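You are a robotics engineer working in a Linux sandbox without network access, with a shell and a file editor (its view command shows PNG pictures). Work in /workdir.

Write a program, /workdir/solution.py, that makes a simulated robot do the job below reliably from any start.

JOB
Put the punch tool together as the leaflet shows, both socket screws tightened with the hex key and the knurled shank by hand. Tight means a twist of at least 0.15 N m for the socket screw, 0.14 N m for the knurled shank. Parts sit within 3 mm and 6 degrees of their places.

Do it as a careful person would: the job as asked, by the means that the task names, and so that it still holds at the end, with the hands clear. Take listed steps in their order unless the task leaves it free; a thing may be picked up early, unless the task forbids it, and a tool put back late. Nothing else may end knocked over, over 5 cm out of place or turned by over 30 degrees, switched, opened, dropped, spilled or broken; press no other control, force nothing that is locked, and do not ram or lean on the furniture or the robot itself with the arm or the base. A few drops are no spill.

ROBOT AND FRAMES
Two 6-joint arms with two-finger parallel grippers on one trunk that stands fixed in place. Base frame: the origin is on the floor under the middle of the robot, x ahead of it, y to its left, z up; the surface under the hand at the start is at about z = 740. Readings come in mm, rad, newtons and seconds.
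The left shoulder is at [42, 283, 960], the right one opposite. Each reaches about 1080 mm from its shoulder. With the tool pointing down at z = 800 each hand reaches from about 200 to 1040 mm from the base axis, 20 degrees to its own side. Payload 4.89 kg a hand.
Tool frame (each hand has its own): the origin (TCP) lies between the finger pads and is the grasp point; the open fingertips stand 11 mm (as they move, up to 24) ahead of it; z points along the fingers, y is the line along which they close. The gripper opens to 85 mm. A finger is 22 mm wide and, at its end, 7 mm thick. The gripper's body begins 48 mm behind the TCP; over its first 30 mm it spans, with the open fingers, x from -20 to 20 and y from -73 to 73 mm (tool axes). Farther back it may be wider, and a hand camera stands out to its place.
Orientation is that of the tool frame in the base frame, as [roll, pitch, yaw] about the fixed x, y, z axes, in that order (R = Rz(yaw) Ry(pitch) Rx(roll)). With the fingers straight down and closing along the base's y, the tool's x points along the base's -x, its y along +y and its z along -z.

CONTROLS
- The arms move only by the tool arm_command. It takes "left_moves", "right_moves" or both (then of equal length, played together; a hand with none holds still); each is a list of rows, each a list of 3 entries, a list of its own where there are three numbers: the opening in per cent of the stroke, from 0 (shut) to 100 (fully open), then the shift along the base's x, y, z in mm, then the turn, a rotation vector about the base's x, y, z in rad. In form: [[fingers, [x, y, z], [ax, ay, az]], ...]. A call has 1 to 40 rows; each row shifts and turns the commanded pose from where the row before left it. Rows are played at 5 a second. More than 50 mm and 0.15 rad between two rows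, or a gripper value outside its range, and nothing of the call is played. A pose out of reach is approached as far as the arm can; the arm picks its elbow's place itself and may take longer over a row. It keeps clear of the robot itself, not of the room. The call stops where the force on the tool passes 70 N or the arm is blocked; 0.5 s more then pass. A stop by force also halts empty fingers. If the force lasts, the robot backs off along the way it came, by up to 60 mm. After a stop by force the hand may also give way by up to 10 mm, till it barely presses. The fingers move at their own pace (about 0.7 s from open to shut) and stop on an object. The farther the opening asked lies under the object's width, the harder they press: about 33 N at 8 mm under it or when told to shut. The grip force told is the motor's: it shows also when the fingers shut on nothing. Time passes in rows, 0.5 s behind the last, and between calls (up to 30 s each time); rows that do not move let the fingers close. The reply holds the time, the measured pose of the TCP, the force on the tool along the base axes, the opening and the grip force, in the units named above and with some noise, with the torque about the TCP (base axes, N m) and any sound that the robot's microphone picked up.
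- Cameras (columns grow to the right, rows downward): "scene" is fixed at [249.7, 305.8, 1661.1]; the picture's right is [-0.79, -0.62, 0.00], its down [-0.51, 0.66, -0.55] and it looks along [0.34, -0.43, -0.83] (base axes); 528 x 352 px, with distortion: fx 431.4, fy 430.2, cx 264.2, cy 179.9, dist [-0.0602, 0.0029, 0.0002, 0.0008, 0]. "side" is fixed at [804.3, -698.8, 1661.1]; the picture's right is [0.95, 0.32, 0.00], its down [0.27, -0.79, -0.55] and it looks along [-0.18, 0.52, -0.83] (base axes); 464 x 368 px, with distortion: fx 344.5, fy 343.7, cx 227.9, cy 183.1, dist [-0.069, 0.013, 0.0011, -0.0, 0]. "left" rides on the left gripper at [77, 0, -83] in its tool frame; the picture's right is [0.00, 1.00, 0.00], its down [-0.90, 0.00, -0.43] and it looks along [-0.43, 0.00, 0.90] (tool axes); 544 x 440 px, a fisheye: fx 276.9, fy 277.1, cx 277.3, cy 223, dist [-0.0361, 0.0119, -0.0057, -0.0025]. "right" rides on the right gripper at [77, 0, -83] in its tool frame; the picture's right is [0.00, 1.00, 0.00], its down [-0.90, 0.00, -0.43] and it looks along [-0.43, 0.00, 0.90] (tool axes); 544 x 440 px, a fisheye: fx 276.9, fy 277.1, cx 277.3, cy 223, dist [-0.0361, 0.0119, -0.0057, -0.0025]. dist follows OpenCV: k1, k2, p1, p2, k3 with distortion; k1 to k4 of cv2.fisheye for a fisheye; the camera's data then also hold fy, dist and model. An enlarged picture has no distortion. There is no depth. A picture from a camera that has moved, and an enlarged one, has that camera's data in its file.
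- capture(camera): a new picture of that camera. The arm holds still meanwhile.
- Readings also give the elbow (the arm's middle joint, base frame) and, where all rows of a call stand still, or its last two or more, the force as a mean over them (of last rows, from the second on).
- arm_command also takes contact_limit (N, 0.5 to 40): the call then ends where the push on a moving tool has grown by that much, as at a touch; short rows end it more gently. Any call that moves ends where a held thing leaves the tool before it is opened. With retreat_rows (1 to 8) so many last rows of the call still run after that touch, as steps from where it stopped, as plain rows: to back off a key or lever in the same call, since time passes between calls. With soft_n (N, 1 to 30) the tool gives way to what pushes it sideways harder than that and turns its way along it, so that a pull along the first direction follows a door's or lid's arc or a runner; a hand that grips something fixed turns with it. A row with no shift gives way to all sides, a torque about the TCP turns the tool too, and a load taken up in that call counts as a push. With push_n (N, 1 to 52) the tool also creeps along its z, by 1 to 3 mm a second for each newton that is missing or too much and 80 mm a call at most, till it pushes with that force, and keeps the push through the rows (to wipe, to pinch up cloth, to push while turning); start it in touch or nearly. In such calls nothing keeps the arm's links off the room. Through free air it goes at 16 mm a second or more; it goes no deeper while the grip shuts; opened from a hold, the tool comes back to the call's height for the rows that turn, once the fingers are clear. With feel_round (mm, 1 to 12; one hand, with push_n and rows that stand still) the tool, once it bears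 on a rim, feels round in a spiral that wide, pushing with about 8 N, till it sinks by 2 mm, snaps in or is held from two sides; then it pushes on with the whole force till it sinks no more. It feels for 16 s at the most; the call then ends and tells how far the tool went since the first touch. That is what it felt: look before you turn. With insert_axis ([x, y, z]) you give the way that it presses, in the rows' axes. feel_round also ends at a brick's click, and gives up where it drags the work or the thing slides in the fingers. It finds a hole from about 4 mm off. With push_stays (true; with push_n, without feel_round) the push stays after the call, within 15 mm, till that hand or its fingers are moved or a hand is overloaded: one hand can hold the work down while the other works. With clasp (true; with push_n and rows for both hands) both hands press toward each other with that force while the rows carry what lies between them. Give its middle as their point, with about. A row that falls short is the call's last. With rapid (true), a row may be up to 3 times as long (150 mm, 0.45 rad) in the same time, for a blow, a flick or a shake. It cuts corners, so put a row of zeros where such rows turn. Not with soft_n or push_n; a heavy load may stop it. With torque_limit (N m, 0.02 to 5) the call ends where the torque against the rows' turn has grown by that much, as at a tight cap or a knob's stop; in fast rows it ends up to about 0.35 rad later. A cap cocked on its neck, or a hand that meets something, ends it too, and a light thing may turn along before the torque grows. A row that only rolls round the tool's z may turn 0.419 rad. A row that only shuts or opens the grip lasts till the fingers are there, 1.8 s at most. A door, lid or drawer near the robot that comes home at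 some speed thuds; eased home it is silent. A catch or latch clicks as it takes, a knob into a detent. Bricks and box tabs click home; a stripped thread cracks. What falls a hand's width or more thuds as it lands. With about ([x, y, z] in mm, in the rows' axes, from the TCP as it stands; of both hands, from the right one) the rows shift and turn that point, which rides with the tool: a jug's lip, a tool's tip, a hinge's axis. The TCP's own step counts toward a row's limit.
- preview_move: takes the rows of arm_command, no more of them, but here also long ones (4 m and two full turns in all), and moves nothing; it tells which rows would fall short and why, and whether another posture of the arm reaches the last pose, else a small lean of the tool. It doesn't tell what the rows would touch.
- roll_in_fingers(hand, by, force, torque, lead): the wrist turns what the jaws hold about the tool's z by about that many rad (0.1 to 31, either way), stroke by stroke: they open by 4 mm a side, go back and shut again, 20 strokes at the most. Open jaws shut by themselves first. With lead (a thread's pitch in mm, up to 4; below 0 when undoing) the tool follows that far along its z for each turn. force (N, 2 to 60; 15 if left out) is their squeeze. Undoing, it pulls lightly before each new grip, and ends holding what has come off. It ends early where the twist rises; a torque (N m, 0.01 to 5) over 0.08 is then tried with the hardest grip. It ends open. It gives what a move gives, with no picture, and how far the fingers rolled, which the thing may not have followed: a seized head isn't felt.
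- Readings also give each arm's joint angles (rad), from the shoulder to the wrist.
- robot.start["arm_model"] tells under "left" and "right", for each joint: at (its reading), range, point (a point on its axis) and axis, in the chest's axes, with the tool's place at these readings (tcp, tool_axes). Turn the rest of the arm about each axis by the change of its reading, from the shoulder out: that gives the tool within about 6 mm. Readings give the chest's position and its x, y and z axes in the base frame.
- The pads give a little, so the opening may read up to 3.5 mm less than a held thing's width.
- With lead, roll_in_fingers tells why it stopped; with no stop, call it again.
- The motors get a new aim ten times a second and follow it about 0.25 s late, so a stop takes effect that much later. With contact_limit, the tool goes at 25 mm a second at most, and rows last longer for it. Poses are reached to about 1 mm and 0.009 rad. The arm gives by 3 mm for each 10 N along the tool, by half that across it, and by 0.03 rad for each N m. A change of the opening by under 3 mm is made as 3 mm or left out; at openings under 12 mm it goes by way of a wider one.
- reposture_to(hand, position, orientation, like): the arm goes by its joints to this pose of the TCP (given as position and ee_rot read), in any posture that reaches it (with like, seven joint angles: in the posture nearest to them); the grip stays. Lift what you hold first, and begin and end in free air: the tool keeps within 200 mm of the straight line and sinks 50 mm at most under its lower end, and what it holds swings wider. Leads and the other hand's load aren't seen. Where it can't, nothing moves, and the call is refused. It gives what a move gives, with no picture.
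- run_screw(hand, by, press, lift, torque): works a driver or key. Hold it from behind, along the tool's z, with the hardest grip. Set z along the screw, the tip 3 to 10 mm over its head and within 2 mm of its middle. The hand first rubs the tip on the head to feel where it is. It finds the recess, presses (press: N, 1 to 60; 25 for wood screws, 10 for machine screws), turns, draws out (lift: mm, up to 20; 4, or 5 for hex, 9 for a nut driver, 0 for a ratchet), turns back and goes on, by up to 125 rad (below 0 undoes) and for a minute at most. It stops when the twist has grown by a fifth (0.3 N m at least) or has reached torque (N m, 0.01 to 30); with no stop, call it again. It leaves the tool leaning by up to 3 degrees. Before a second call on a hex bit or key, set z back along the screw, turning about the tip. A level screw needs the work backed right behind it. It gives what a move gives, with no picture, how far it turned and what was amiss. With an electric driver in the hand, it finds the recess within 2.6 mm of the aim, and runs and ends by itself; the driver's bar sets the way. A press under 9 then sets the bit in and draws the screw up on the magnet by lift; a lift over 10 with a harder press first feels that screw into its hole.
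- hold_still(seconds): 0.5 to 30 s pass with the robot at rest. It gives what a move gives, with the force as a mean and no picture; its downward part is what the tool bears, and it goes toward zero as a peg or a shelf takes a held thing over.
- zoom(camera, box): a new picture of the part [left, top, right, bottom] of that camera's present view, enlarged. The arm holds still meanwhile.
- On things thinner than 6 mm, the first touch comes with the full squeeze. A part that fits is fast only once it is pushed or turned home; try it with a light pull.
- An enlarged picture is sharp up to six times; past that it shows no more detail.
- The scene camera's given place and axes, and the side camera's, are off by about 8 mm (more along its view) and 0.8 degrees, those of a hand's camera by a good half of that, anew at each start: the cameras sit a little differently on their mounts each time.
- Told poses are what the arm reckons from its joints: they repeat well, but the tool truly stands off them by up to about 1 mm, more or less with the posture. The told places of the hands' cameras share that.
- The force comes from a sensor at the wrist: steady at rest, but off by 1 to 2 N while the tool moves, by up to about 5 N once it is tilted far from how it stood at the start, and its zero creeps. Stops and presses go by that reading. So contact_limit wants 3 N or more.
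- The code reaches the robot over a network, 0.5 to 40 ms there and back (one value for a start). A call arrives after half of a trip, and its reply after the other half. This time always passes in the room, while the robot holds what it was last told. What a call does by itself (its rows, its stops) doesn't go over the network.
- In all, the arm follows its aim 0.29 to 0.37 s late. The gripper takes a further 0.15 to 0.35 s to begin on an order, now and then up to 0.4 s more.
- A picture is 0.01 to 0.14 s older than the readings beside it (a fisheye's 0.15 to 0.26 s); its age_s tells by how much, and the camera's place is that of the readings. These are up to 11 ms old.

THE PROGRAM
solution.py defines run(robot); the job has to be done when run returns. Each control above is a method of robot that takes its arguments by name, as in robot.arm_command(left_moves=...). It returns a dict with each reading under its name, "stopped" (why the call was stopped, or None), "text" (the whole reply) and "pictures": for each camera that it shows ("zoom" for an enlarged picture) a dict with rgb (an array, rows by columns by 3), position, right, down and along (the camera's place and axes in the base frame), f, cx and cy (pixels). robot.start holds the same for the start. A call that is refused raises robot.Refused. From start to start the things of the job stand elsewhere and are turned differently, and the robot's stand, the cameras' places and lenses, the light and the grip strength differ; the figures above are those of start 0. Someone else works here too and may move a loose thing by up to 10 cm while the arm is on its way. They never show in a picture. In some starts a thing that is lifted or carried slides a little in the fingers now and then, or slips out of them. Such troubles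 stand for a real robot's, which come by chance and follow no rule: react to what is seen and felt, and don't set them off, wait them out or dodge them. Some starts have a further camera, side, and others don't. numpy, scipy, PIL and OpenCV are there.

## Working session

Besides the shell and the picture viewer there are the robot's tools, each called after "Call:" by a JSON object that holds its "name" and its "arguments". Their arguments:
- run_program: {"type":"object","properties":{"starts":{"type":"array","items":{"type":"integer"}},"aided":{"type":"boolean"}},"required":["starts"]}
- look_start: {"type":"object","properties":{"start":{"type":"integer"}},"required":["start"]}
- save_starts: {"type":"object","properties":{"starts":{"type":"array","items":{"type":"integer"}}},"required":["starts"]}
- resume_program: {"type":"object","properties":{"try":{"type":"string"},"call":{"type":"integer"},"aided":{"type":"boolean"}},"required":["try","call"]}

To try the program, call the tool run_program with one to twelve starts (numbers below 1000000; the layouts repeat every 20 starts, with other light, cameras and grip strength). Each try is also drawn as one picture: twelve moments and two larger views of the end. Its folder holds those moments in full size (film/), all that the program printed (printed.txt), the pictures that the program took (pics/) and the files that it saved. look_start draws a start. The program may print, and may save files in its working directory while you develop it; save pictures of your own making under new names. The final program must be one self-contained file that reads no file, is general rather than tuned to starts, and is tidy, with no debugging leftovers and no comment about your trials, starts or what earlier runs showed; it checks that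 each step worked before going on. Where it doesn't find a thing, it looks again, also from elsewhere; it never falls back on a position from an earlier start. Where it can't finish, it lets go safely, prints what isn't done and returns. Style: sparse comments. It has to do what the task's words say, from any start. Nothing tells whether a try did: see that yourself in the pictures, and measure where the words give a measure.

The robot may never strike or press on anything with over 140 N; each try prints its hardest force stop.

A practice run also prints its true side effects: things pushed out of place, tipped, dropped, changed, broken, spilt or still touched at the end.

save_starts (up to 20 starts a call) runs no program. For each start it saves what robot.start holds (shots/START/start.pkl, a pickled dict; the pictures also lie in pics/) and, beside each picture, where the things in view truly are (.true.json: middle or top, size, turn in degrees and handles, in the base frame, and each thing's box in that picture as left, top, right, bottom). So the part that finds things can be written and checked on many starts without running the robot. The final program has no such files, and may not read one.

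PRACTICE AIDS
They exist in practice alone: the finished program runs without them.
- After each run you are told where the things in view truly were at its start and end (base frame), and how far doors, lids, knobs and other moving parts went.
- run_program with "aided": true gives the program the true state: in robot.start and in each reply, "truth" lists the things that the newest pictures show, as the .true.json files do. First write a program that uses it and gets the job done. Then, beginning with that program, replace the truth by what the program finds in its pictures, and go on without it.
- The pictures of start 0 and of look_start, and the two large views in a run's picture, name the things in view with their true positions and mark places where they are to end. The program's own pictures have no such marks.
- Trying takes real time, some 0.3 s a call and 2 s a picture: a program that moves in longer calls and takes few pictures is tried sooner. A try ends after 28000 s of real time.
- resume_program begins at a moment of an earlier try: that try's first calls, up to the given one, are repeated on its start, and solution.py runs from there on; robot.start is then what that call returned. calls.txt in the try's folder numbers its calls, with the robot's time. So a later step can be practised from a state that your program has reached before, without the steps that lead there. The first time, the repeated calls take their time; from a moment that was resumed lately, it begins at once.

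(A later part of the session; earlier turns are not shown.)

```bash
cd /workdir && cat src/f_arm.py src/e_bench.py
```

```text
# ---------------------------------------------------------------- the arms

GIVE = 0.3  # mm for each N along the tool


class Trouble(Exception):
    """A step has not worked."""


class Stuck(Exception):
    """Trying again has not helped."""


class Dropped(Trouble):
    """The load has left the fingers."""


class Shifted(Trouble):
    """The base is no longer where it was."""


class Arm:
    """One arm with its gripper and camera. The readings are shared between both arms."""

    def __init__(self, robot, side, readings):
        self.robot, self.side, self.readings = robot, side, readings
        self.sign = 1 if side == 'left' else -1
        self.model = {k: np.array(v, float) for k, v in robot.start['arm_model'][side].items()}
        self.chest = pose(readings['chest position'])
        self.chest[:3, :3] = np.transpose(readings['chest axes'])
        self.flange = frame(self.model['tcp'], *self.model['tool_axes'][[2, 0]])
        self.calibration = Calibration()
        self.lens = View(robot.start['pictures'][side], self.calibration)
        self.camera = inv(self.tool) @ self.lens.told
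        self.aim, self.asked = self.tool, 85.0
        self.held, self.gripped = None, 0.0

    def read(self, name):
        return np.array(self.readings[f'{self.side}_{name}'], float)

    @property
    def place(self):
        return self.read('position') + self.calibration.bias

    @property
    def tool(self):
        return pose(self.place, Rotation.from_euler('xyz', self.read('ee_rot')).as_rotvec())

    @property
    def force(self):
        return self.read('contact_force')

    @property
    def opening(self):
        return float(self.read('opening'))

    @property
    def load(self):
        return Thing(self.held.shape, self.tool @ self.held.at)

    @property
    def twist(self):
        """The torque about the upright axis of the load, in N m."""
        return self.read('ft_torque')[2] + np.cross(self.place - self.load.at[:3, 3], self.force)[2] / 1000

    def call(self, control, **arguments):
        try:
            reply = getattr(self.robot, control)(**arguments)
        except self.robot.Refused as refusal:
            raise Trouble(f'{control} was refused: {refusal}') from None
        self.readings.update(reply)
        # The arm stops in steps of about a millimetre, so its aim is reckoned from the rows.
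        miss = self.place - self.aim[:3, 3] - np.sum([row[1] for row in arguments.get(f'{self.side}_moves', ())], 0)
        self.aim = pose(-0.8 * miss * (abs(miss) < 1.2)) @ self.tool
        if self.held and self.opening < 0.85 * self.gripped - 2:
            lost, self.held = self.held, None
            raise Dropped(f'the {lost.shape.name} slipped out of the fingers')
        return reply

    def rows(self, path, step=48.0, turn=0.14, pause=0):
        """Rows that lead from the present pose through the path."""
        rows = []
        for A, B in zip([self.aim, *path], path):
            shift, spin = B[:3, 3] - A[:3, 3], turn_between(A, B)
            n = int(max(norm(shift) / step, norm(spin) / turn)) + 1
            if rows and n > 1:
                rows += self.still(pause)
            rows += [[self.asked / 0.85, (shift / n).tolist(), (spin / n).tolist()]] * n
        return rows

    def turning(self, by, count):
        return [[self.asked / 0.85, [0, 0, 0], [0, 0, by]]] * count

    def still(self, count):
        return self.turning(0, count)

    def play(self, rows, **options):
        """Returns why the arm stopped early, if it did."""
        for first in range(0, len(rows), 40):
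            stopped = self.call('arm_command', **{f'{self.side}_moves': rows[first:first + 40]}, **options)['stopped']
            if stopped:
                return stopped
        return None

    def move(self, *path, step=48.0, turn=0.14, pause=0, rest=0, **options):
        return self.play(self.rows(path, step, turn, pause) + self.still(rest), **options)

    def shift(self, by, **options):
        return self.move(pose(by) @ self.aim, **options)

    def outward(self, place):
        return (place - apply(self.chest, self.model['point'][0])) * (X + Y)

    def neutral(self, place):
        """The pose with the fingers down and the wrist in the middle of its range."""
        outward, aside = self.outward(place), (self.model['tcp'] - self.model['point'][0]) @ self.model['axis'][1]
        return downward(place, bearing(outward) + self.sign * abs(aside) / norm(outward))

    def bear(self, force, zero):
        """Pushes down with that force. The arm bends outward under it, which would jam a tight fit."""
        felt = self.force - zero
        aside = 0.22 * felt * (X + Y) - 0.07 * (force - felt[2]) * unit(self.outward(self.place))
        self.shift(aside, step=0.6, rest=5, push_n=force, insert_axis=[0, 0, -1])

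    def rock(self, force):
        """Pushes down with about that force while circling a little."""
        low = raised(self.aim, -GIVE * (force - self.force[2]))
        self.move(*(pose(1.2 * heading(turn)) @ low for turn in np.arange(16) * PI / 4), low)

    def ease(self, zero):
        """Takes the push off the tool."""
        self.shift((self.force - zero) * GIVE * [0.25, 0.25, 1.3])

    def roll(self, torque, pitch):
        """Screws down what is between the fingers; True if that ends at the torque."""
        reply = self.call('roll_in_fingers', hand=self.side, by=12, force=20, torque=torque, lead=pitch)
        return 'torque' in (reply['stopped'] or '')

    def grope(self):
        """Feels round for a hole under the load."""
        self.play(self.still(3), push_n=8, feel_round=3, insert_axis=[0, 0, -1])

    def grip(self, opening):
        self.asked = float(np.clip(opening, 0, 85))
        self.play(self.still(1))

    def is_at(self, goal):
        return norm(self.place - goal[:3, 3]) < 4 and norm(turn_between(self.tool, goal)) < 0.05

    def lens_at(self, tool):
        self.lens.told = pose(-self.calibration.bias) @ tool @ self.camera
        return self.lens

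    def picture(self, point=None, radius=None):
        """The whole view, or an enlarged one of a ball about the point."""
        if point is None:
            taken = self.call('capture', camera=self.side)['pictures'][self.side]
        else:
            lens = self.lens_at(self.tool)
            size = np.array(lens.rgb.shape[1::-1])
            half = int(np.clip(radius * lens.scale(point), 45, size.min() / 2 - 1))
            centre = np.clip(lens.project(point), half, size - half).astype(int)
            box = [*(centre - half).tolist(), *(centre + half).tolist()]
            taken = self.call('zoom', camera=self.side, box=box)['pictures']['zoom']
        return View(taken, self.calibration, [Thing(gripper(round(self.opening)), self.tool)])

    def links(self, angles):
        """Each joint's point and axis, and the tool's pose, at these joint angles."""
        T, points, axes = self.chest, [], []
        for point, axis, change in zip(self.model['point'], self.model['axis'], angles - self.model['at']):
            points.append(apply(T, point))
            axes.append(T[:3, :3] @ axis)
            T = T @ turned_about(point, axis * change)
        return np.array(points), np.array(axes), T @ self.flange

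    def solve(self, goal, angles, spare):
        """The joint angles, near those given, that put the tool at the goal; None if out of reach."""
        for _ in range(8):
            points, axes, T = self.links(angles)
            error = np.r_[goal[:3, 3] - T[:3, 3], 300 * turn_between(T, goal)]
            if norm(error) < 2:
                low, high = self.model['range'].T
                inside = ((np.minimum(angles - low, high - angles) > spare) | (low == high)).all()
                return angles if inside and min(np.sin(angles[[3, 5]])) > 0.15 + spare else None
            J = np.c_[np.cross(axes, T[:3, 3] - points), 300 * axes].T
            angles = angles + J.T @ np.linalg.solve(J @ J.T + 25 * np.eye(6), error)
        return None

    def follow(self, path, angles, spare=-0.02):
        """The joint angles along the path; None if the arm cannot follow it."""
        postures = [angles]
        for goal in densely([self.links(angles)[2], *path], 60, 0.35)[1:]:
            postures.append(self.solve(goal, postures[-1], spare))
            if postures[-1] is None:
                return None
        return postures

    def posture(self, goal):
        postures = self.follow([self.neutral(goal[:3, 3] + 120 * Z), raised(goal, 120), goal], self.model['at'], 0.1)
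        return postures and postures[-1]

    def spine(self, angles):
        """Points along the middle of the forearm and the wrist."""
        points, _, T = self.links(angles)
        joints = [*points[3:6], points[6] - 100 * T[:3, 2], points[6] - 40 * T[:3, 2]]
        links = zip(joints, joints[1:], (15, 6, 5, 3))
        return np.vstack([np.linspace(a + 25 * unit(a - b), b, count) for a, b, count in links])

    def bulk(self, angles):
        """Balls that cover the arm and its gripper: their middles and radii."""
        spine, hand = self.spine(angles), apply(self.links(angles)[2], gripper(85).skin[::40])
        return np.vstack([spine, hand]), np.r_[np.full(len(spine), 65), np.full(len(hand), 25)]


# ---------------------------------------------------------------- the bench

def credit(shape, at, views):
    """A weight that tells which way round a part is: the head plate's stud is faint, the shank's knurl looks rough."""
    if shape is not SHANK:
        return 0.89 if shape is HEAD and at[2, 2] < -0.8 else 1.0
    total = 0.0
    for view in views:
        facing = bearing(apply(inv(at), view.eye))
        arc = [13.5 * heading(facing + turn) + 28 * Z for turn in steps(-0.9, 0.9, 0.04)]
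        total += abs(np.diff(sample(view.rgb, view.project(apply(at, arc))).sum(-1, dtype=float), 2)).mean()
    return total


def both_ways(thing):
    """The thing, and the same the other way round if that is hard to tell from it."""
    shape, at = thing
    if shape in (SCREW, PUNCH, BUSH, SHANK):
        return [thing, Thing(shape, at @ turned_about(shape.middle, PI * X))]
    if shape in (STRIPPER, HEAD):
        return [thing, Thing(shape, at @ turned_about(shape.solids[0].at[:3, 3], PI * (Y if shape is HEAD else Z)))]
    return [thing]


class Bench:
    """What is known about the things on the bench."""
    CELL, CORNER, CELLS = 10, np.array([0, -1000]), (130, 200)

    def __init__(self):
        self.fixed, self.loose, self.fitted = {}, [], []
        self.phantoms, self.forgotten = [], []
        self.seats = [Thing(shape, None) for shape, _, _ in STEPS]
        self.top, self.key_turn = rectangle((240, -800), (1040, 660)), 0.0

    @property
    def base(self):
        return self.fixed[BASE].at

    @property
    def work(self):
        return apply(self.base, 50 * Z)

    @property
    def key_home(self):
        return pose(apply(self.fixed[STAND].at, Z * HOLE_FLOOR), Z * self.key_turn)

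    def place_base(self, at):
        self.fixed[BASE] = Thing(BASE, on_table(at))
        for seat, (_, place, _) in zip(self.seats, STEPS):
            height = place[2] if seat.at is None else seat.at[2, 3] - TABLE
            seat.at = self.base @ pose((*place[:2], height))

    def things(self, *without):
        return [t for t in [*self.fixed.values(), *self.fitted, *self.loose] if t not in without]

    def forget(self, thing):
        """Marks a loose part as missing; the arms still keep over its place."""
        self.loose.remove(thing)
        self.forgotten.append(thing)

    def missing(self):
        known = [t.shape for t in self.loose + self.fitted]
        return [shape for shape in dict.fromkeys(KIT) if known.count(shape) < KIT.count(shape)]

    def first_choice(self, shape):
        """Of the loose parts of this shape one that is in the way on the base, else the easiest to take."""
        def merit(thing):
            on_base = (abs(apply(inv(self.base), thing.middle)) < BASE.high)[:2].all()
            return 500 * on_base + 100 * thing.at[2, 2] + self.gap(thing.skin, thing)

        return max((t for t in self.loose if t.shape is shape), key=merit, default=None)

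    def trust(self, thing, views, enough):
        """Below 1 for a round part that matches on some sides only, as the corner of a plate would."""
        racks = [t for t in self.fixed.values() if t.shape is RACK]
        return min(1.0, evenness(thing, views, racks) / enough) if thing.shape.round else 1.0

    def match(self, thing, views, leaning=False):
        """Fits a roughly placed thing to the whole views that show it best; returns its score."""
        others = self.things(thing) if thing.shape is not BASE else []
        nearest = sorted(views, key=lambda v: norm(v.eye - thing.middle))[:7]
        shown = {v: v.shows(thing.dots, others).mean() for v in nearest}
        views = sorted(shown, key=lambda v: -shown[v] * v.scale(thing.middle))[:4]
        if leaning or thing.lying:
            spread = [7, 7, 7, 0.2, 0.2, 0.08] if leaning else [2.5, 2.5, 4, 0.15, 0.15, 0.01]
            thing.at, score = search(*thing, views, spread, others, thing.axes, 0.6)
        elif thing.shape.round:
            thing.at, score = refine(*thing, views, [2, 2, 1, 0.03, 0.03, 0.01], 2.5, others, slack=0.6)
        else:
            thing.at, score = refine(*thing, views, [3, 3, 0.3, 0.002, 0.002, 0.05], 4, others, slack=0.6)
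        return score * min(1.0, 0.3 + shown[views[0]]) * self.trust(thing, views, 0.45)

    def locate(self, survey, shape, within, span=1.0, turn=0.0):
        """The best (score, thing) of a fixture."""
        found = survey.find(shape, pose(Z * TABLE, Z * turn), within, 2, span)
        return max(((rough * self.match(thing, survey.views), thing) for rough, thing in found), key=lambda f: f[0])

    def furnish(self, views):
        """Finds the fixtures and the parts."""
        survey = Survey(views, 3)
        self.top = survey.top(self.top)
        sheet = Thing(SHEET, survey.find(MARGIN, pose(Z * TABLE), self.top, span=1.0)[0][1].at)
        if self.match(sheet, views) > 0.35:
            self.fixed[LEAFLET] = Thing(LEAFLET, sheet.at)
        score, rack = self.locate(survey, RACK, self.top)
        if score > 0.12:
            self.fixed[RACK] = rack
        self.spot_large(survey, self.top)
        for shape, carried in ((STAND, [KEY]), (TRESTLE, [BAR, HEAD])):
            places = [t.at[:3, 3] for t in self.loose if t.shape in carried and t.at[2, 3] > TABLE + 8]
            if places and shape not in self.fixed:
                within = rectangle(np.mean(places, 0) - 12, np.mean(places, 0) + 12)
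                self.fixed[shape] = self.locate(survey, shape, within, 0.3)[1]
        self.key_turn = next((bearing(t.at[:3, 0]) for t in self.loose if t.shape is KEY), self.key_turn)
        self.spot_small(views, self.top)

    def admit(self, guesses, least):
        """Takes the best guesses for missing parts that are not in each other's way."""
        def doubt(thing):
            return 0.6 ** sum(p.shape is thing.shape and norm(p.middle - thing.middle) < 6 for p in self.phantoms)

        for score, thing in sorted(((score * doubt(thing), thing) for score, thing in guesses), key=lambda g: -g[0]):
            if score > least and thing.shape in self.missing() and not self.clashes(thing):
                self.loose.append(thing)

    def clashes(self, thing):
        return any(t.gap(thing.skin, hollow=not t.shape.round) < -3.5 or norm(t.middle - thing.middle) < 9
                   for t in self.things() if (t.shape, thing.shape) != (STAND, KEY))

    def guesses(self, survey, shape, rest, within, count=3):
        found = survey.find(shape, rest, within, count, PI if shape in (BAR, HEAD) and rest[2, 2] > 0.9 else 2 * PI)
        if shape is STRIPPER or shape is PUNCH and Thing(shape, rest).lying:
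            found += [(rough, both_ways(thing)[1]) for rough, thing in found[:2]]
        return [(rough * self.match(thing, survey.views), thing) for rough, thing in found
                if rough > 0.4 and norm(thing.middle[:2]) < 1010 and self.gap(thing.middle[None]) > 0]

    def leaning(self, survey, shape, within):
        """Guesses for a large part that rests on other things."""
        for floor, way in itertools.product((TABLE + 5, TABLE + 25), {KEY: [1], STRIPPER: [0, 2]}.get(shape, [0])):
            for _, thing in survey.find(shape, resting(shape, floor)[way], within, 2):
                self.match(thing, survey.views, leaning=True)
                yield self.match(thing, survey.views, leaning=True), thing

    def spot_large(self, survey, within):
        guesses, heights = [], {KEY: HOLE_FLOOR, BAR: TRESTLE.size[2], HEAD: TRESTLE.size[2], STRIPPER: 0}
        usual = [(shape, pose(Z * (TABLE + height))) for shape, height in heights.items()]
        fallen = [(shape, rest) for shape in heights for rest in resting(shape)[shape in (KEY, STRIPPER):]]
        for rests, least in ((usual, 0.5), (fallen, 0.3)):
            for shape, rest in rests:
                if shape in self.missing():
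                    guesses += self.guesses(survey, shape, rest, within, 2)
            self.admit(guesses, least)
        self.admit([g for shape in self.missing() if not shape.round for g in self.leaning(survey, shape, within)], 0.4)

    def in_rack(self, views):
        """Guesses for the parts that may stand in the rack's holes."""
        for shape, socket in itertools.product(self.missing(), RACK.holes if RACK in self.fixed else ()):
            if shape.round and 0 < socket.radius - shape.solids[0].radius < 2:
                thing = Thing(shape, self.fixed[RACK].at @ pose((*socket.at[:2, 3], HOLE_FLOOR)))
                yield 1.5 * self.match(thing, views) - 0.22, thing

    def spot_small(self, views, within):
        """Looks in the rack, on the bench's top, on the wooden fixtures, and last on the plates."""
        guesses = list(self.in_rack(views))
        self.admit(guesses, 0.29)

        def look(floors, ways, count, under=None):
            shapes = [shape for shape in self.missing() if shape.round]
            if shapes:
                known = [t for t in self.things(under) if t.shape.colour or not under]
                survey = Survey(views, 2, known, on_metal=bool(under and under.shape.colour))
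                for (floor, outline), shape, way in itertools.product(floors, shapes, ways):
                    guesses.extend(self.guesses(survey, shape, resting(shape, floor)[way], outline, count))

        for way in range(3):
            look([(TABLE, within)], [way], 4)
            self.admit(guesses, 0.42)
        flat = [t for t in self.things() if not t.shape.round and t.shape not in (LEAFLET, KEY)]
        for wooden in (True, False):
            for under in (t for t in flat if wooden == (t.shape.colour is None)):
                faces = [apply(under.at, skin) for skin in under.shape.skins]
                floors = [(face[:, 2].max(), cv2.convexHull(np.float32(face[:, :2]))) for face in faces]
                look([f for f in floors if cv2.intersectConvexConvex(f[1], within)[0] > 0], [0, 1], 3, under)
            self.admit(guesses, 0.19)

    def spot(self, views, within):
        self.spot_large(Survey(views, 3), within)
        self.spot_small(views, within)

    def examine(self, thing, views):
        """Fits a loose part to close views; returns its score."""
        shape = thing.shape
        spread = [2, 2, 5, 0.12, 0.12, 0.01] if thing.lying else [2, 2, 1, 0.03, 0.03, 0.03]
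        spread = [2, 2, 2, 0.02, 0.03, 0.02] if shape in PLATES else spread
        fits = [search(*way, views, spread, self.things(), thing.axes) for way in both_ways(thing)]
        thing.at, score = max(fits, key=lambda fit: fit[1] * credit(shape, fit[0], views))
        return score * self.trust(thing, views, 0.65)

    def aslant(self, thing, views):
        """Fits of a round part that may lean on something, from starts that point in all directions."""
        for k, up in enumerate(steps(-1, 1, 0.1)):
            axes = frame(thing.middle, np.sqrt(1 - up * up) * heading(2.4 * k) + up * Z)
            start = axes @ pose(-thing.shape.middle)
            yield search(thing.shape, start, views, [6, 6, 6, 0.25, 0.25, 0.01], self.things(), axes)

    def rivals(self, thing, views):
        """What else the views may show: the same part resting in another way, or one that looks like it."""
        shape, fits = thing.shape, []
        ground = pose(thing.middle * (X + Y), Z * (bearing(thing.at[:3, 1 + (shape is KEY)]) + PI / 2))
        spread = [7, 7, 1, 0.01, 0.01, 0.3] if shape.round else [10, 7, 7, 0.08, 0.15, 0.06]
        for rest in resting(shape, max(TABLE, thing.skin[:, 2].min()))[:2 if shape.round else None]:
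            for turn in (0, PI) if not shape.round else steps(0, PI, PI / 4) if rest[2, 2] < 0.8 else (0,):
                start = ground @ pose(turn=Z * turn) @ rest
                fits.append(search(shape, start, views, spread, self.things(), raised(ground, thing.middle[2])))
        if shape.round and max(score for _, score in fits) < 0.5:
            fits += [(at, score) for at, score in self.aslant(thing, views) if score > 0.42]
        rivals = [Thing(shape, at) for at, _ in sorted(fits, key=lambda fit: -fit[1])[:2]]
        return rivals + [Thing(alike, thing.axes @ pose(-alike.middle)) for alike in LOOKALIKES.get(shape, ())]

    def place_stand(self, key, views):
        """Fits the stand about the key that stands in it."""
        if not key.lying and abs(key.at[2, 3] - TABLE - HOLE_FLOOR) < 6:
            start = on_table(frame(apply(key.at, 21 * Z), Z, self.fixed[STAND].at[:3, 0]))
            self.fixed[STAND] = Thing(STAND, search(STAND, start, views, [1.2, 1.2, 0.3, 0.002, 0.002, 0.1], [key])[0])

    def identify(self, thing, views):
        """Whether the thing is what it was taken for. If not, it is renamed or forgotten."""
        self.forget(thing)
        guess = Thing(*thing)
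        score = self.examine(thing, views)
        for rival in self.rivals(guess, views) if views and score < 0.5 else ():
            better = self.examine(rival, views)
            if better > max(score + 0.04, 0.38) and not self.clashes(rival):
                score, (thing.shape, thing.at) = better, rival
        renamed = thing.shape is not guess.shape
        if renamed or score < 0.38:
            self.phantoms.append(guess)
        if renamed:
            self.loose = [t for t in self.loose if t.shape is not thing.shape]
        if score < (0.42 if self.clashes(thing) else 0.3) or thing.shape not in self.missing():
            return False
        self.loose.append(thing)
        if thing.shape is KEY:
            self.place_stand(thing, views)
        return not renamed

    def cell(self, points):
        return tuple(np.clip((points[:, :2] - self.CORNER) / self.CELL, 0, np.array(self.CELLS) - 1).astype(int).T)

    def relief(self):
        """The height of the things over each cell."""
        heights = np.full(self.CELLS, TABLE)
        for skin in (thing.skin for thing in self.things() + self.forgotten):
            np.maximum.at(heights, self.cell(skin), skin[:, 2])
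        return heights

    def level(self, points, poses, strays=()):
        """The tool's least height at which these points of it clear everything, even strays that stand elsewhere."""
        floor = max([TABLE + PUNCH.size[2]] + [t.skin[:, 2].max() for t in strays])
        heights = np.maximum(cv2.dilate(self.relief(), np.ones((5, 5))), floor) + 15
        return max(T[2, 3] + (heights[self.cell(p)] - p[:, 2]).max() for T in poses for p in [apply(T, points)])

    def gap(self, points, *without, most=30.0):
        """How near the points come to the things, or to the walls behind the bench."""
        walls = (self.top.max((0, 1)) + [40, 70] - points[:, :2]).min()
        return min([walls, most] + [t.gap(points, most) for t in self.things(*without)])

    def room(self, tool, opening, *without):
        """From 0 to 2, how much room the gripper has there; below 0 where it has too little."""
        skins = gripper(round(opening)).skins
        fingers, body = apply(tool, np.vstack(skins[:4])), apply(tool, np.vstack(skins[4:]))
        near = (self.gap(fingers, *without, most=6) - 0.4) / 5.6
        if near < 0 or fingers[:, 2].min() < TABLE - 1:
            return -1.0
        far = (min(self.gap(np.vstack([body, body[::3] + 50 * Z]), *without), body[:, 2].min() - TABLE) - 4) / 26
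        return np.sqrt(near) + np.sqrt(far) if far > 0 else -1.0

    def free_spots(self, near):
        """Points of the bench's top with room around them, the handiest first."""
        outline = np.int32((self.top - self.CORNER) / self.CELL)[..., ::-1].copy()
        free = cv2.fillConvexPoly(np.zeros(self.CELLS, np.uint8), outline, 1)
        room = cv2.distanceTransform(free * (self.relief() < TABLE + 1), cv2.DIST_L2, 3) * self.CELL
        spots = (np.moveaxis(np.indices(self.CELLS), 0, -1) + 0.5) * self.CELL + self.CORNER
        worth = np.minimum(room, 100) - 0.15 * norm(spots - near[:2], axis=2) - 0.3 * abs(spots[..., 0] - 500)
        for _ in range(6):
            spot = spots[np.unravel_index(worth.argmax(), self.CELLS)]
            worth[norm(spots - spot, axis=2) < 90] = -np.inf
            yield np.r_[spot, TABLE]
```

```bash
cd /workdir && cat R.sh I.sh; sh R.sh 030_start162 600 700 260 | head -120
```

```text
# R.sh run from to [width]
awk -v a=$2 -v b=$3 '{n=substr($2,2)+0} n>=a && n<=b' runs/$1/log.txt | grep -v -e 'stops so far' -e anchor | sed "s/  */ /g; s/\[ /[/g; s/ \]/]/g; s/^ *[0-9]* //; s/ arm_//; s/'//g; s/contact_limit: /cl/; s/push_n: /p/; s/stopped in row/st/; s/([a-z]* hand)//" | awk '!s[$0]++' | cut -c1-${4:-140}
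# I.sh run [from] [width]: outline of an injected run from call 'from'
grep -e INJECT -e CRASH -e ' guess' -e TRUE -e '>drag' -e 'hand_over' -e '>recover' -e '>look_again' -e ' pick ' -e 'plan_grasp.*None' -e 'force' -e '>set_down' -e ' insert' -e 'follow_base' runs/$1/log.txt | sed "s/  */ /g; s/\[ /[/g; s/ \]/]/g; s/^ *[0-9]* //; s/'//g; s/ plate//g; s/punch bar/bar/g; s/hex key/key/g; s/dowel pin/dowel/; s/\(pick [a-z]*\) .* =/\1 =/; s/\(z\[[^]]*\]\)/\1/" | awk -v f=${2:-0} '{n=substr($1,2)+0; if(n>=f)print}' | cut -c1-${3:-130}
#600 . r 13 [409.4 -34.4 976.3] F [0.3 0.2 -1.3] Tz -0.02 op 85.1 q-0.5 
#602 search hex key 2 d [1.9 1.3 0.7] a 0.014 s 0.71
#602 search blade 2 d [-0.3 -0.8 0.5] a 0.003 s 0.59
#602 gauge <hex key [57.3 -1.6 93.9] z[-0.688 -0.006 -0.726]>
#603 . l 4 [568.1 216.2 906.6] F [2.1 -0.8 1.5] Tz 0.21 op 5.9 q2.1 
#604 . l 12 {cl4} [568.7 216.5 862.6] F [2. -0.4 2.6] Tz 0.15 op 5.9 q2.1 st 12 : the force on the tool changed by as much as was asked; the commanded pose now l
#605 . l 1 {cl8} [568.9 216. 862.5] F [1.2 -0.6 9.5] Tz 0.19 op 5.9 q2.1 
#606 . l 6 {p8} [568.4 216.1 862.5] F [2.3 -1.1 7.4] Tz 0.19 op 5.9 q2.1 
#607 . l 6 {p14} [568.1 215.7 862.5] F [2.4 -0.6 12.2] Tz 0.19 op 5.9 q2.1 
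#608 . l 6 {p16} [568.3 215.8 862.5] F [1.9 -1. 14.8] Tz 0.21 op 5.9 q2.1 
#609 . l 1 [567. 216.5 862.7] F [2.8 -0.8 2.8] Tz 0.20 op 5.9 q2.1 
#609 lower left [567. 216.5 862.7] z[0.013 0.692 -0.722] 0.00 = 1.61
#610 . l 1 [567. 216.5 862.6] F [2.3 -0.5 2.1] Tz 0.21 op 15.9 q2.1 
#611 . l 4 [566.8 216.1 891.7] F [1.8 -4.3 -2.5] Tz 0.13 op 15.9 q2.1 
#611 insert left [570.7 239.5 753.6] z[0. 0. 1.] 42.00 = 1.61
#612 . r 13 [486.5 -357.6 965.8] F [0.1 1. -1.3] Tz -0.06 op 85.1 q-1.6 
#613 . l 1 [567.3 216.8 931.7] F [2.2 -0.6 1.8] Tz 0.18 op 15.9 q2.1 
#614 . l 1 [567.4 216.9 931.7] F [2.1 -0.4 1.8] Tz 0.18 op 85.1 q2.1 
#615 . l 14 [560.5 229.2 991.8] F [1.5 -0.4 0.4] Tz 0.01 op 85.1 q0.9 
#617 . l 18 [559.8 251. 992.] F [1.8 -0.2 1.2] Tz -0.03 op 85.1 q-0.7 
#618 guess <hex key [570.7 239.5 753.6] z[0. 0. 1.]> True 0.66
#618 examine <hex key [570.4 240.2 753.8] z[0.004 -0.04 0.999]> 0.66
#618 TRUE [570.7 237.4 823.3] []
#618 plan_grasp left <hex key [570.4 240.2 753.8] z[0.004 -0.04 0.999]> = ([567.9 235.3 883.8] z[0.076 0.031 -0.997], 18, 14)
#619 . l 1 [559.8 251. 992.] F [1.9 -0.4 1.3] Tz -0.03 op 31.8 q-0.7 
#620 . l 11 [568.6 236.6 928.3] F [2. -0.1 1.] Tz 0.01 op 31.8 q-0.0 
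#621 . l 9 {cl5} [567.9 235.6 884.1] F [1.4 0.3 1.1] Tz 0.01 op 31.8 q0.0 
#622 search hex key 1 d [0.1 -0. -0.3] a 0.002 s 0.69
#623 . l 1 [567.8 235.6 884.1] F [1.4 0.4 1.2] Tz 0.00 op 17.8 q0.0 
#624 . l 9 [568.1 234.9 934.6] F [1.9 -0.1 0.2] Tz -0.01 op 17.8 q0.0 
#624 pick left <hex key [570.4 240.2 753.8] z[0.004 -0.04 0.999]> [567.9 235.3 883.8] z[0.076 0.031 -0.997] 18 14 = True
#625 . l 15 [625.6 -167.2 943.6] F [2.1 0. 0.4] Tz 0.00 op 17.8 q-0.0 
#626 . l 15 [630. -171.2 943.6] F [1.5 -0.2 0.8] Tz 0.02 op 17.8 q2.9 
#628 search hex key 2 d [4.2 -0.6 1.6] a 0.012 s 0.65
#628 search blade 2 d [0.1 -0.2 -0.2] a 0.001 s 0.63
#628 search socket screw 2 d [1. 0.8 -0.2] a 0.002 s 0.46
#628 gauge <hex key [10.3 -3. 128.9] z[-0.077 0.011 -0.997]>
#629 . l 3 [626.8 -169.7 941.9] F [1.6 -0.6 0.9] Tz 0.01 op 17.8 q2.9 
#631 search hex key 2 d [-0.9 0.7 0.2] a 0.004 s 0.66
#631 search blade 2 d [0.1 -0. -0.4] a 0.001 s 0.63
#631 search socket screw 2 d [-0.4 0.3 -0.4] a 0.002 s 0.54
#631 gauge <hex key [9.3 -2.8 129.1] z[-0.073 0.01 -0.997]>
#632 . l 4 [627.6 -169.1 933.5] F [1.7 0.1 1.3] Tz 0.00 op 17.8 q2.9 
#633 . l 40 {p4} [627.4 -169.7 926.7] F [1.6 -1.2 3.5] Tz 0.02 op 17.8 q-2.8 
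#634 . l 1 [628.4 -169.6 926.7] F [1.5 -1.4 2.] Tz -0.01 op 17.8 q-2.8 
#635 . l 3 [628.4 -169.5 939.] F [1.8 -0.3 0.2] Tz 0.01 op 17.8 q-2.8 
#635 stroke left <socket screw [628.9 -167.5 767.2] z[0. 0. 1.]> = False
#636 . l 24 [629.1 -169.9 941.4] F [2.3 -0.4 0.9] Tz 0.01 op 17.8 q2.9 
#638 search hex key 2 d [1.6 0.5 0.8] a 0.012 s 0.65
#638 search blade 2 d [0.1 -0.3 -0.] a 0.002 s 0.64
#638 search socket screw 2 d [0.2 -0.7 -0.6] a 0.000 s 0.47
#638 gauge <hex key [10.8 -2. 128.2] z[-0.08 0.004 -0.997]>
#639 . l 4 [627.3 -169.5 932.] F [1.8 -0.5 1.2] Tz 0.04 op 17.8 q2.9 
#640 . l 40 {p4} [628.5 -170.5 927.2] F [1.2 -1.6 1.7] Tz -0.01 op 17.8 q-2.8 
#641 . l 1 [628.8 -170. 927.2] F [1.4 -2.1 1.5] Tz 0.00 op 17.8 q-2.8 
#642 . l 3 [628.8 -169.5 938.7] F [1.2 -0.5 0.5] Tz -0.01 op 17.8 q-2.8 
#642 stroke left <socket screw [629.2 -168.2 768.5] z[0. 0. 1.]> = False
#643 . l 24 [628.8 -168.3 941.2] F [1.9 0.3 1.1] Tz 0.03 op 17.8 q2.9 
#645 search hex key 2 d [0.5 1.7 0.] a 0.007 s 0.64
#645 search blade 2 d [0.1 -0.1 -0.3] a 0.001 s 0.63
#645 search socket screw 2 d [0.3 0.6 -3.] a 0.001 s 0.47
#645 gauge <hex key [9.5 -2.9 128.6] z[-0.072 0.008 -0.997]>
#646 . l 4 [628.8 -168.4 933.9] F [1.1 -0.6 1.5] Tz 0.02 op 17.8 q2.9 
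#647 . l 40 {p4} [628.3 -169.4 930.1] F [2.2 -0.6 1.] Tz 0.01 op 17.8 q-2.8 
#648 . l 3 [628.1 -169.3 940.5] F [1.7 -0.1 0.8] Tz -0.02 op 17.8 q-2.8 
#648 stroke left <socket screw [629.5 -167.7 768.5] z[0. 0. 1.]> = False
#649 . l 24 [628.1 -169.1 942.2] F [1.6 -0.3 1.1] Tz -0.01 op 17.8 q2.9 
#651 search hex key 2 d [-0.6 0.5 0.4] a 0.001 s 0.68
#651 search blade 2 d [0.1 -0. -0.1] a 0.001 s 0.66
#651 search socket screw 2 d [-0.4 0.3 -3.] a 0.004 s 0.51
#651 gauge <hex key [8.7 -2.7 128.4] z[-0.07 0.009 -0.997]>
#652 . l 4 [628.2 -169.1 934.1] F [2.1 -0.4 1.4] Tz 0.02 op 17.8 q2.9 
#653 . l 40 {p4} [629.7 -169.2 930.4] F [1.9 0.5 2.2] Tz 0.00 op 17.8 q-2.8 
#654 . l 2 [629.2 -169. 939.9] F [1.7 -0.3 0.4] Tz -0.03 op 17.8 q-2.8 
#654 stroke left <socket screw [629. -167.4 768.5] z[0. 0. 1.]> = False
#655 . l 24 [626.1 -167.4 941.9] F [1.6 -0.1 1.1] Tz -0.01 op 17.8 q2.9 
#657 search hex key 2 d [0.6 -0.5 0.1] a 0.004 s 0.61
#657 search blade 2 d [0.1 -0.1 -0.2] a 0.002 s 0.63
#657 search socket screw 2 d [0.4 -0.6 -2.9] a 0.002 s 0.47
#657 gauge <hex key [9.7 -2.9 128.4] z[-0.072 0.007 -0.997]>
#658 . l 4 [628.6 -169.5 933.5] F [1.6 -0.2 1.] Tz 0.03 op 17.8 q2.9 
#659 . l 40 {p4} [630.1 -169.7 930.4] F [0.8 0.4 4.7] Tz 0.00 op 17.8 q-2.8 
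#660 . l 2 [629.8 -169.8 939.4] F [1.7 -0.6 0.8] Tz -0.03 op 17.8 q-2.8 
#660 stroke left <socket screw [629.4 -167.9 768.5] z[0. 0. 1.]> = False
#661 . l 24 [627.4 -168.8 941.] F [1.7 -0.4 0.7] Tz 0.00 op 17.8 q2.9 
#663 search hex key 2 d [-0.4 -0.5 0.4] a 0.003 s 0.62
#663 search blade 2 d [0.1 -0.2 -0.1] a 0.001 s 0.63
#663 search socket screw 2 d [-0.1 -0.2 -2.8] a 0.002 s 0.46
#663 gauge <hex key [10.1 -2.2 128.1] z[-0.074 0.005 -0.997]>
#664 . l 4 [627.8 -168. 933.9] F [1.8 -0.3 0.9] Tz 0.02 op 17.8 q2.9 
#665 . l 40 {p4} [628.2 -168.2 929.5] F [0.5 -0.5 1.6] Tz -0.01 op 17.8 q-2.8 
#666 . l 3 [629. -168.2 940.5] F [1.9 0.2 0.2] Tz 0.00 op 17.8 q-2.8 
#666 stroke left <socket screw [629.3 -168.2 768.5] z[0. 0. 1.]> = False
#667 . l 34 [571.5 241.2 935.8] F [1.4 -0.1 1.3] Tz 0.02 op 17.8 q0.1 
#668 . r 15 [449.4 33.6 966.3] F [0. 0.2 -1.3] Tz -0.04 op 85.1 q-0.4 
#670 search hex key 2 d [4.1 2. 0.5] a 0.010 s 0.70
#670 search blade 2 d [-0.1 -0.1 -0.3] a 0.003 s 0.56
#670 gauge <hex key [6. -0.4 128.3] z[-0.069 0. -0.998]>
#671 . l 3 [567.5 238.9 935.8] F [1.4 0.3 0.8] Tz 0.00 op 17.8 q0.1 
#673 search hex key 2 d [0.1 0.2 0.2] a 0.001 s 0.68
#673 search blade 2 d [0. -0.1 -0.4] a 0.001 s 0.55
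#673 gauge <hex key [5.9 -0.2 128.4] z[-0.069 -0. -0.998]>
#674 . l 3 [569.1 239.6 927.6] F [1.4 -0.2 0.4] Tz 0.00 op 17.8 q0.1 
#675 . l 12 {cl4} [568.7 240.1 883.6] F [2.3 0. 1.7] Tz 0.04 op 17.8 q0.1 st 12 : the force on the tool changed by as much as was asked; the commanded pose now l
#676 . l 1 {cl8} [568.8 240. 883.6] F [1.5 0. 8.6] Tz 0.04 op 17.8 q0.1 
#677 . l 6 {p8} [568.9 240. 883.6] F [1.4 0.1 6.4] Tz 0.04 op 17.8 q0.1 
#678 . l 6 {p14} [568.6 240.2 883.6] F [1.2 0. 12.8] Tz 0.03 op 17.8 q0.1 
#679 . l 6 {p16} [568.6 240.3 883.6] F [1. -0.1 15.] Tz 0.03 op 17.8 q0.1 
#680 . l 1 [568.6 240.3 883.6] F [2.3 -0.6 3.7] Tz 0.03 op 17.8 q0.1 
#680 lower left [568.6 240.3 883.6] z[0.065 -0.003 -0.998] 0.00 = 1.35
#681 . l 1 [567.2 239.6 882.4] F [1.9 0.3 0.9] Tz 0.01 op 28.1 q0.1 
#682 . l 4 [567.1 240. 912.7] F [1.7 0. 0.9] Tz 0.01 op 28.1 q0.1 
#682 insert left [570.6 239.4 753.7] z[0. 0. 1.] 42.00 = 1.35
#683 . r 15 [486.6 -356.8 965.8] F [0.6 0.7 -1.2] Tz -0.02 op 85.1 q-1.6 
#684 . l 1 [567.1 240. 927.7] F [1.2 0.1 0.5] Tz -0.02 op 28.1 q0.1 
#685 . l 1 [567.2 240. 927.7] F [1.3 0. 0.5] Tz -0.02 op 84.7 q0.1 
#686 . l 12 [560. 228.6 991.7] F [1.9 -0.1 0.9] Tz -0.02 op 84.7 q0.9 
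#688 . l 18 [559.7 250.2 991.8] F [2. -0.3 1.1] Tz 0.00 op 84.7 q-0.7 
#689 guess <hex key [570.6 239.4 753.7] z[0. 0. 1.]> True 0.65
#689 examine <hex key [569.3 239.3 754.1] z[0.042 0.028 0.999]> 0.65
```

```bash
cd /workdir && ls runs/030_start162 | grep -v '^o' | head; cat strokes.py; cat t28.py; cat src/z_debug.py; cat exp/inject.py
```

```text
bench0046.pkl
bench0140.pkl
bench0299.pkl
bench0319.pkl
bench0341.pkl
bench0365.pkl
bench0387.pkl
bench0409.pkl
bench0432.pkl
bench0454.pkl
import sys,re,glob,numpy as np
for d in sorted(sum([glob.glob(f'/workdir/runs/{a}*') for a in sys.argv[1:]],[])):
    o=[];z=None
    for l in open(d+'/log.txt'):
        t=re.sub(' +',' ',l).replace('[ ','[')
        if 'gauge <hex' in t: h=[float(x) for x in re.search(r'\[(.*?)\]',t)[1].split()]
        if "push_n" in t: z=float(re.search(r'\[(.*?)\]',t)[1].split()[2])
        if ' stroke ' in t: o.append('(%.0f,%.0f)%.1f%s'%(h[0],h[1],z-np.linalg.norm(h)-790,' T' if 'True' in t else ''))
        if ' pick ' in t and 'hex' in t: o.append('PICK')
    if o: print(d.split('start')[1],*o)
import sys,re,glob,numpy as np
rows=[]
for d in sorted(sum([glob.glob(f'/workdir/runs/{a}*') for a in sys.argv[1:]],[])):
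    last=None;miss=0
    for l in open(d+'/log.txt'):
        t=re.sub(' +',' ',l).replace('[ ','[')
        if 'gauge <hex' in t: h,z=[[float(x) for x in g.split()] for g in re.findall(r'\[(.*?)\]',t)[:2]];n=t.split()[1]
        if "push_n': 4" in t: p,F=[[float(x) for x in g.split()] for g in re.findall(r'\[(.*?)\]',t)[:2]]
        if 'search socket screw' in t: ds=[float(x) for x in re.search(r'\[(.*?)\]',t)[1].split()]
        if ' stroke ' in t:
            s=[float(x) for x in re.search(r'\[(.*?)\]',t)[1].split()]
            tip=p[2]+np.dot(h,z);sunk=s[2]+35-tip
            hit=3.5<sunk<9
            rows.append((d[-12:],n,h[0],h[1],h[2],z[0],z[1],sunk,hit,miss,*F));miss=0 if hit else miss+1
A=np.array([r[2:] for r in rows],float);print(len(A),'hit',A[:,6].mean())
def tab(name,v,edges):
    print(name,*['%g..:%d/%d'%(a,A[(v>=a)&(v<b),6].sum(),((v>=a)&(v<b)).sum()) for a,b in zip(edges,edges[1:])])
tab('x',A[:,0],[-40,-15,-12,-9,-6,-3,0,5,10,15,20,50])
tab('zx',A[:,3],[-1,-.18,-.14,-.1,-.06,-.03,0,.02,.04,.06,.08,1])
tab('|zy|',abs(A[:,4]),[0,.02,.04,.06,.08,.1,.14,1])
hx,hz=A[:,0]+130*A[:,3],A[:,2]-130
edge=77+(42.3+hx-77)*(83+A[:,2])/(92+hz+42.3*A[:,3])
tab('seen',A[:,0]-edge,[-30,-3,0,2,4,6,10,20,100])
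tab('misses',A[:,7],[0,1,2,3,4,6,8,30])
m=A[:,6]==0;print('miss depth',np.histogram(A[m,5],[-5,-1,0,.5,1,1.5,2,2.5,3.5,50]))
print('miss Fz',np.histogram(A[m,10],[-5,1,2,3,4,10]),'hit Fz',np.histogram(A[~m,10],[-5,1,2,3,4,10])[0])


# ---- debug wrappers (not part of the final file)
import os,pickle,time,traceback
cv2.setNumThreads(1)
np.set_printoptions(precision=1,suppress=True,linewidth=200)
LOG=open('log.txt','w');_G={'t':0,'n':0,'pic':0}
def log(*a): print('%4d #%d'%(_G['t'],_G['n']),*a,file=LOG,flush=True)
def show(T): return '%s z%s'%(T[:3,3].round(1),np.array2string(T[:3,2],precision=3))
def _fmt(v):
    if isinstance(v,Thing): return f'<{v.shape.name} {show(v.at)}>'
    if isinstance(v,Shape): return v.name
    if isinstance(v,Arm): return v.side
    if isinstance(v,View): return 'v'
    if isinstance(v,np.ndarray): return show(v) if v.shape==(4,4) else str(v.round(1)) if v.size<8 else 'arr'
    if isinstance(v,(float,np.floating)): return '%.2f'%v
    if isinstance(v,(list,tuple)): return '('+', '.join(map(_fmt,v[:4]))+')'
    return str(v)[:100]
def _wrap(cls,name,pre=False):
    f=getattr(cls,name)
    def g(self,*a,**k):
        if pre: log('>'+name,*map(_fmt,a))
        try: r=f(self,*a,**k)
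        except Trouble as e:
            log('!'+name,e);raise
        log(name,*([] if pre else map(_fmt,a)),'=',_fmt(r));return r
    setattr(cls,name,g)
for _n in ('calibrate','plan_grasp','plan_setting_down','plan_handing_over','insert','press','fell_into','stroke','pick'): _wrap(Job,_n)
for _n in ('fit','look_again','set_down','recover','tighten','screw_on','park','drag','follow_base','hand_over'): _wrap(Job,_n,True)
_lower=Job.lower
def lower(arm,home,short,entry):
    r=_lower(arm,home,short,entry);log('lower',arm.side,show(arm.tool),'%.2f = %.2f'%(short,r));return r
Job.lower=staticmethod(lower)
def _overlay(tag,views,things):
    ims=[]
    if not views: return
    for v in views:
        im=(255*(v.rgb[:,:,::-1]/255.)**.7).astype(np.uint8)
        for sh,T in things:
            for u in v.trace(sh,T,())[1]: im[int(u[1]+.5),int(u[0]+.5)]=(0,255,0)
        ims.append(cv2.resize(im,(544,544)) if im.shape[:2]!=(544,544) else im)
    cv2.imwrite('o%04d_%s.jpg'%(_G['n'],tag.replace(' ','_')),np.hstack(ims),[cv2.IMWRITE_JPEG_QUALITY,92])
_call=Arm.call
def call(self,control,**k):
    _G['n']+=1;rows=k.get(self.side+'_moves')
    try: return _call(self,control,**k)
    finally:
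        _G['t']=self.readings['time_s'];st=self.readings.get('stopped') or ''
        if control not in ('zoom','capture'):
            log('    .',self.side[0],control[:4],len(rows or ()),{a:b for a,b in k.items() if a in ('push_n','contact_limit','feel_round')} or '',self.place,'F',self.force,'Tz %.2f'%self.read('ft_torque')[2],'op',self.opening,'q%.1f'%self.read('joint angles')[6],st[:110])
            for l in self.readings['text'].split('\n'):
                if l and not l.startswith(('left_','right_','chest','time_s','left joints','right joints','stops so far','Played','played')) and not (st and st[:20] in l) and 'mean' not in l: log('    TEXT',l[:300])
Arm.call=call
_search=search
def search(shape,start,views,*a,**k):
    r=_search(shape,start,views,*a,**k);_G['last']=(views,shape,r[0])
    if views and views[0].fisheye is None and not _G.get('quiet'): log('   search',shape.name,len(views),'d',r[0][:3,3]-start[:3,3],'a %.3f s %.2f'%(angle_between(r[0][:3,2],start[:3,2]),r[1]))
    return r
_anchor=anchor
def anchor(view,things,point,*a):
    c=view.centre.copy();s=_anchor(view,things,point,*a);log('   anchor',(view.centre-c)/view.scale(point),'%.2f'%s);return s
_gauge=Job.gauge
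_register=Job.register
def register(self,views,*a):
    _G['views']=views;_register(self,views,*a)
Job.register=register
def gauge(self,arm,mouth,*a):
    try: _gauge(self,arm,mouth,*a);log('gauge',_fmt(arm.held))
    finally:
        if arm.held: _overlay('gauge '+arm.held.shape.name,_G['views'],[arm.load]+[t for t in self.bench.things() if t.gap(mouth[None])<12])
Job.gauge=gauge
_examine=Bench.examine
def examine(self,thing,views):
    s=_examine(self,thing,views);_G['ex'].append((thing.at,s));return s
Bench.examine=examine
_identify=Bench.identify
def identify(self,thing,views):
    _G['ex']=[];_G['quiet']=1;was=_fmt(thing);r=_identify(self,thing,views);_G['quiet']=0
    log('   guess',was,r,*['%.2f'%s for _,s in _G['ex']])
    log('examine',_fmt(thing),'%.2f'%[s for T,s in _G['ex'] if T is thing.at][0]);_overlay('exam '+thing.shape.name,views,[thing]);return r
Bench.identify=identify
_small=Bench.spot_small
def spot_small(self,views,within):
    old=list(self.loose);_small(self,views,within)
    log('spotted',*[_fmt(t) for t in self.loose if t not in old and (len(old)>4 or t.at[2,2]<.9)],'missing',[s.name for s in self.missing()])
    pickle.dump({'fixed':[(t.shape.name,t.at) for t in self.fixed.values()],'loose':[(t.shape.name,t.at) for t in self.loose],'fitted':[(t.shape.name,t.at) for t in self.fitted],'top':self.top,
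                 'cal':{a.side:vars(a.calibration) for a in _G['job'].arms}},open('bench%04d.pkl'%_G['n'],'wb'))
Bench.spot_small=spot_small
_init=Job.__init__
def init(self,robot): _init(self,robot);_G['job']=self
Job.__init__=init
_finish=Job.finish
def finish(self):
    _finish(self)
    if not self.bench.fitted: return
    p=apply(self.bench.base,65*Z);vs=[]
    for a in self.arms: self.watch(a,p);vs.append(a.picture(p,115))
    out=[]
    for t in self.bench.fitted:
        if t.shape is SHANK:
            T,s=refine(*t,vs,[.5,.5,3,.02,.02,.01],4,self.bench.things(t));out.append('shank %s %.2f knurl %.0f/%.0f'%(show(inv(self.bench.base)@T),s,credit(SHANK,T,vs),credit(SHANK,both_ways(Thing(SHANK,T))[1].at,vs)))
    log('FINAL',*out,'base',self.bench.base[:3,3],'cpu %.0f'%time.process_time());_overlay('final',vs,[])
Job.finish=finish
_run=run
def run(robot):
    try: _run(robot)
    except Exception:
        log('CRASH',traceback.format_exc());raise

# practice harness: lets go of parts in mid-carry and falsifies the believed base pose
_I={'armed':False,'done':set(),'step':0}
def true_of(job,shape):
    return [(t['centre'],t['tilt']) for t in job.arms[0].readings.get('truth',[]) if t['name']==shape.name]
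_init3=Job.__init__
def init3(self,robot):
    _init3(self,robot);self.patience=60
    _I['rng']=r=np.random.default_rng(int(abs(robot.start['left_position'][0])*1000+robot.start['pictures']['left']['f']*100))
    _I['shifts']=set(r.choice(19,SHIFTS,replace=False).tolist())
Job.__init__=init3
for _n in ('fit','tighten'):
    def _mk(f):
        def g(self,*a):
            _I['step']+=1;n=_G['n'];f(self,*a)
            log('STEP',_I['step'],_G['n']-n)
        return g
    setattr(Job,_n,_mk(getattr(Job,_n)))
_pick3=Job.pick
def pick3(self,*a):
    ok=_pick3(self,*a);r=_I['rng']
    if ok and _I['step'] not in _I['done']:
        _I['done'].add(_I['step']);_I['armed']=r.random()<DROP
        if _I['step']-1 in _I['shifts']:
            d=r.choice([5,10,25,50])*heading(r.uniform(0,7));a=r.normal()*0.004*norm(d)
            log('INJECT shift',d,'%.2f'%a,'was',self.bench.base[:3,3]);self.bench.place_base(self.bench.base@pose(d,Z*a));_I['armed']=False
    return ok
Job.pick=pick3
_play3=Arm.play
def play3(self,rows,**k):
    if self.held and _I['armed'] and not k and len(rows)>8:
        _I['armed']=False;n=int(_I['rng'].integers(1,max(2,min(11,len(rows)-6))))
        wide=min(100,(self.opening+10)/0.85);name=self.held.shape.name
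        self.call('arm_command',**{self.side+'_moves':rows[:n]+[[wide,*x[1:]] for x in rows[n:n+2]]})
        log('INJECT drop',name,n,len(rows),self.place)
        _play3(self,self.still(1))
        log('INJECT still held')
        return 'injected'
    return _play3(self,rows,**k)
Arm.play=play3
_id3=Bench.identify
def identify3(self,thing,views):
    r=_id3(self,thing,views);log('   TRUE',thing.middle,true_of(_G['job'],thing.shape));return r
Bench.identify=identify3
DROP,SHIFTS=0.45,1
```

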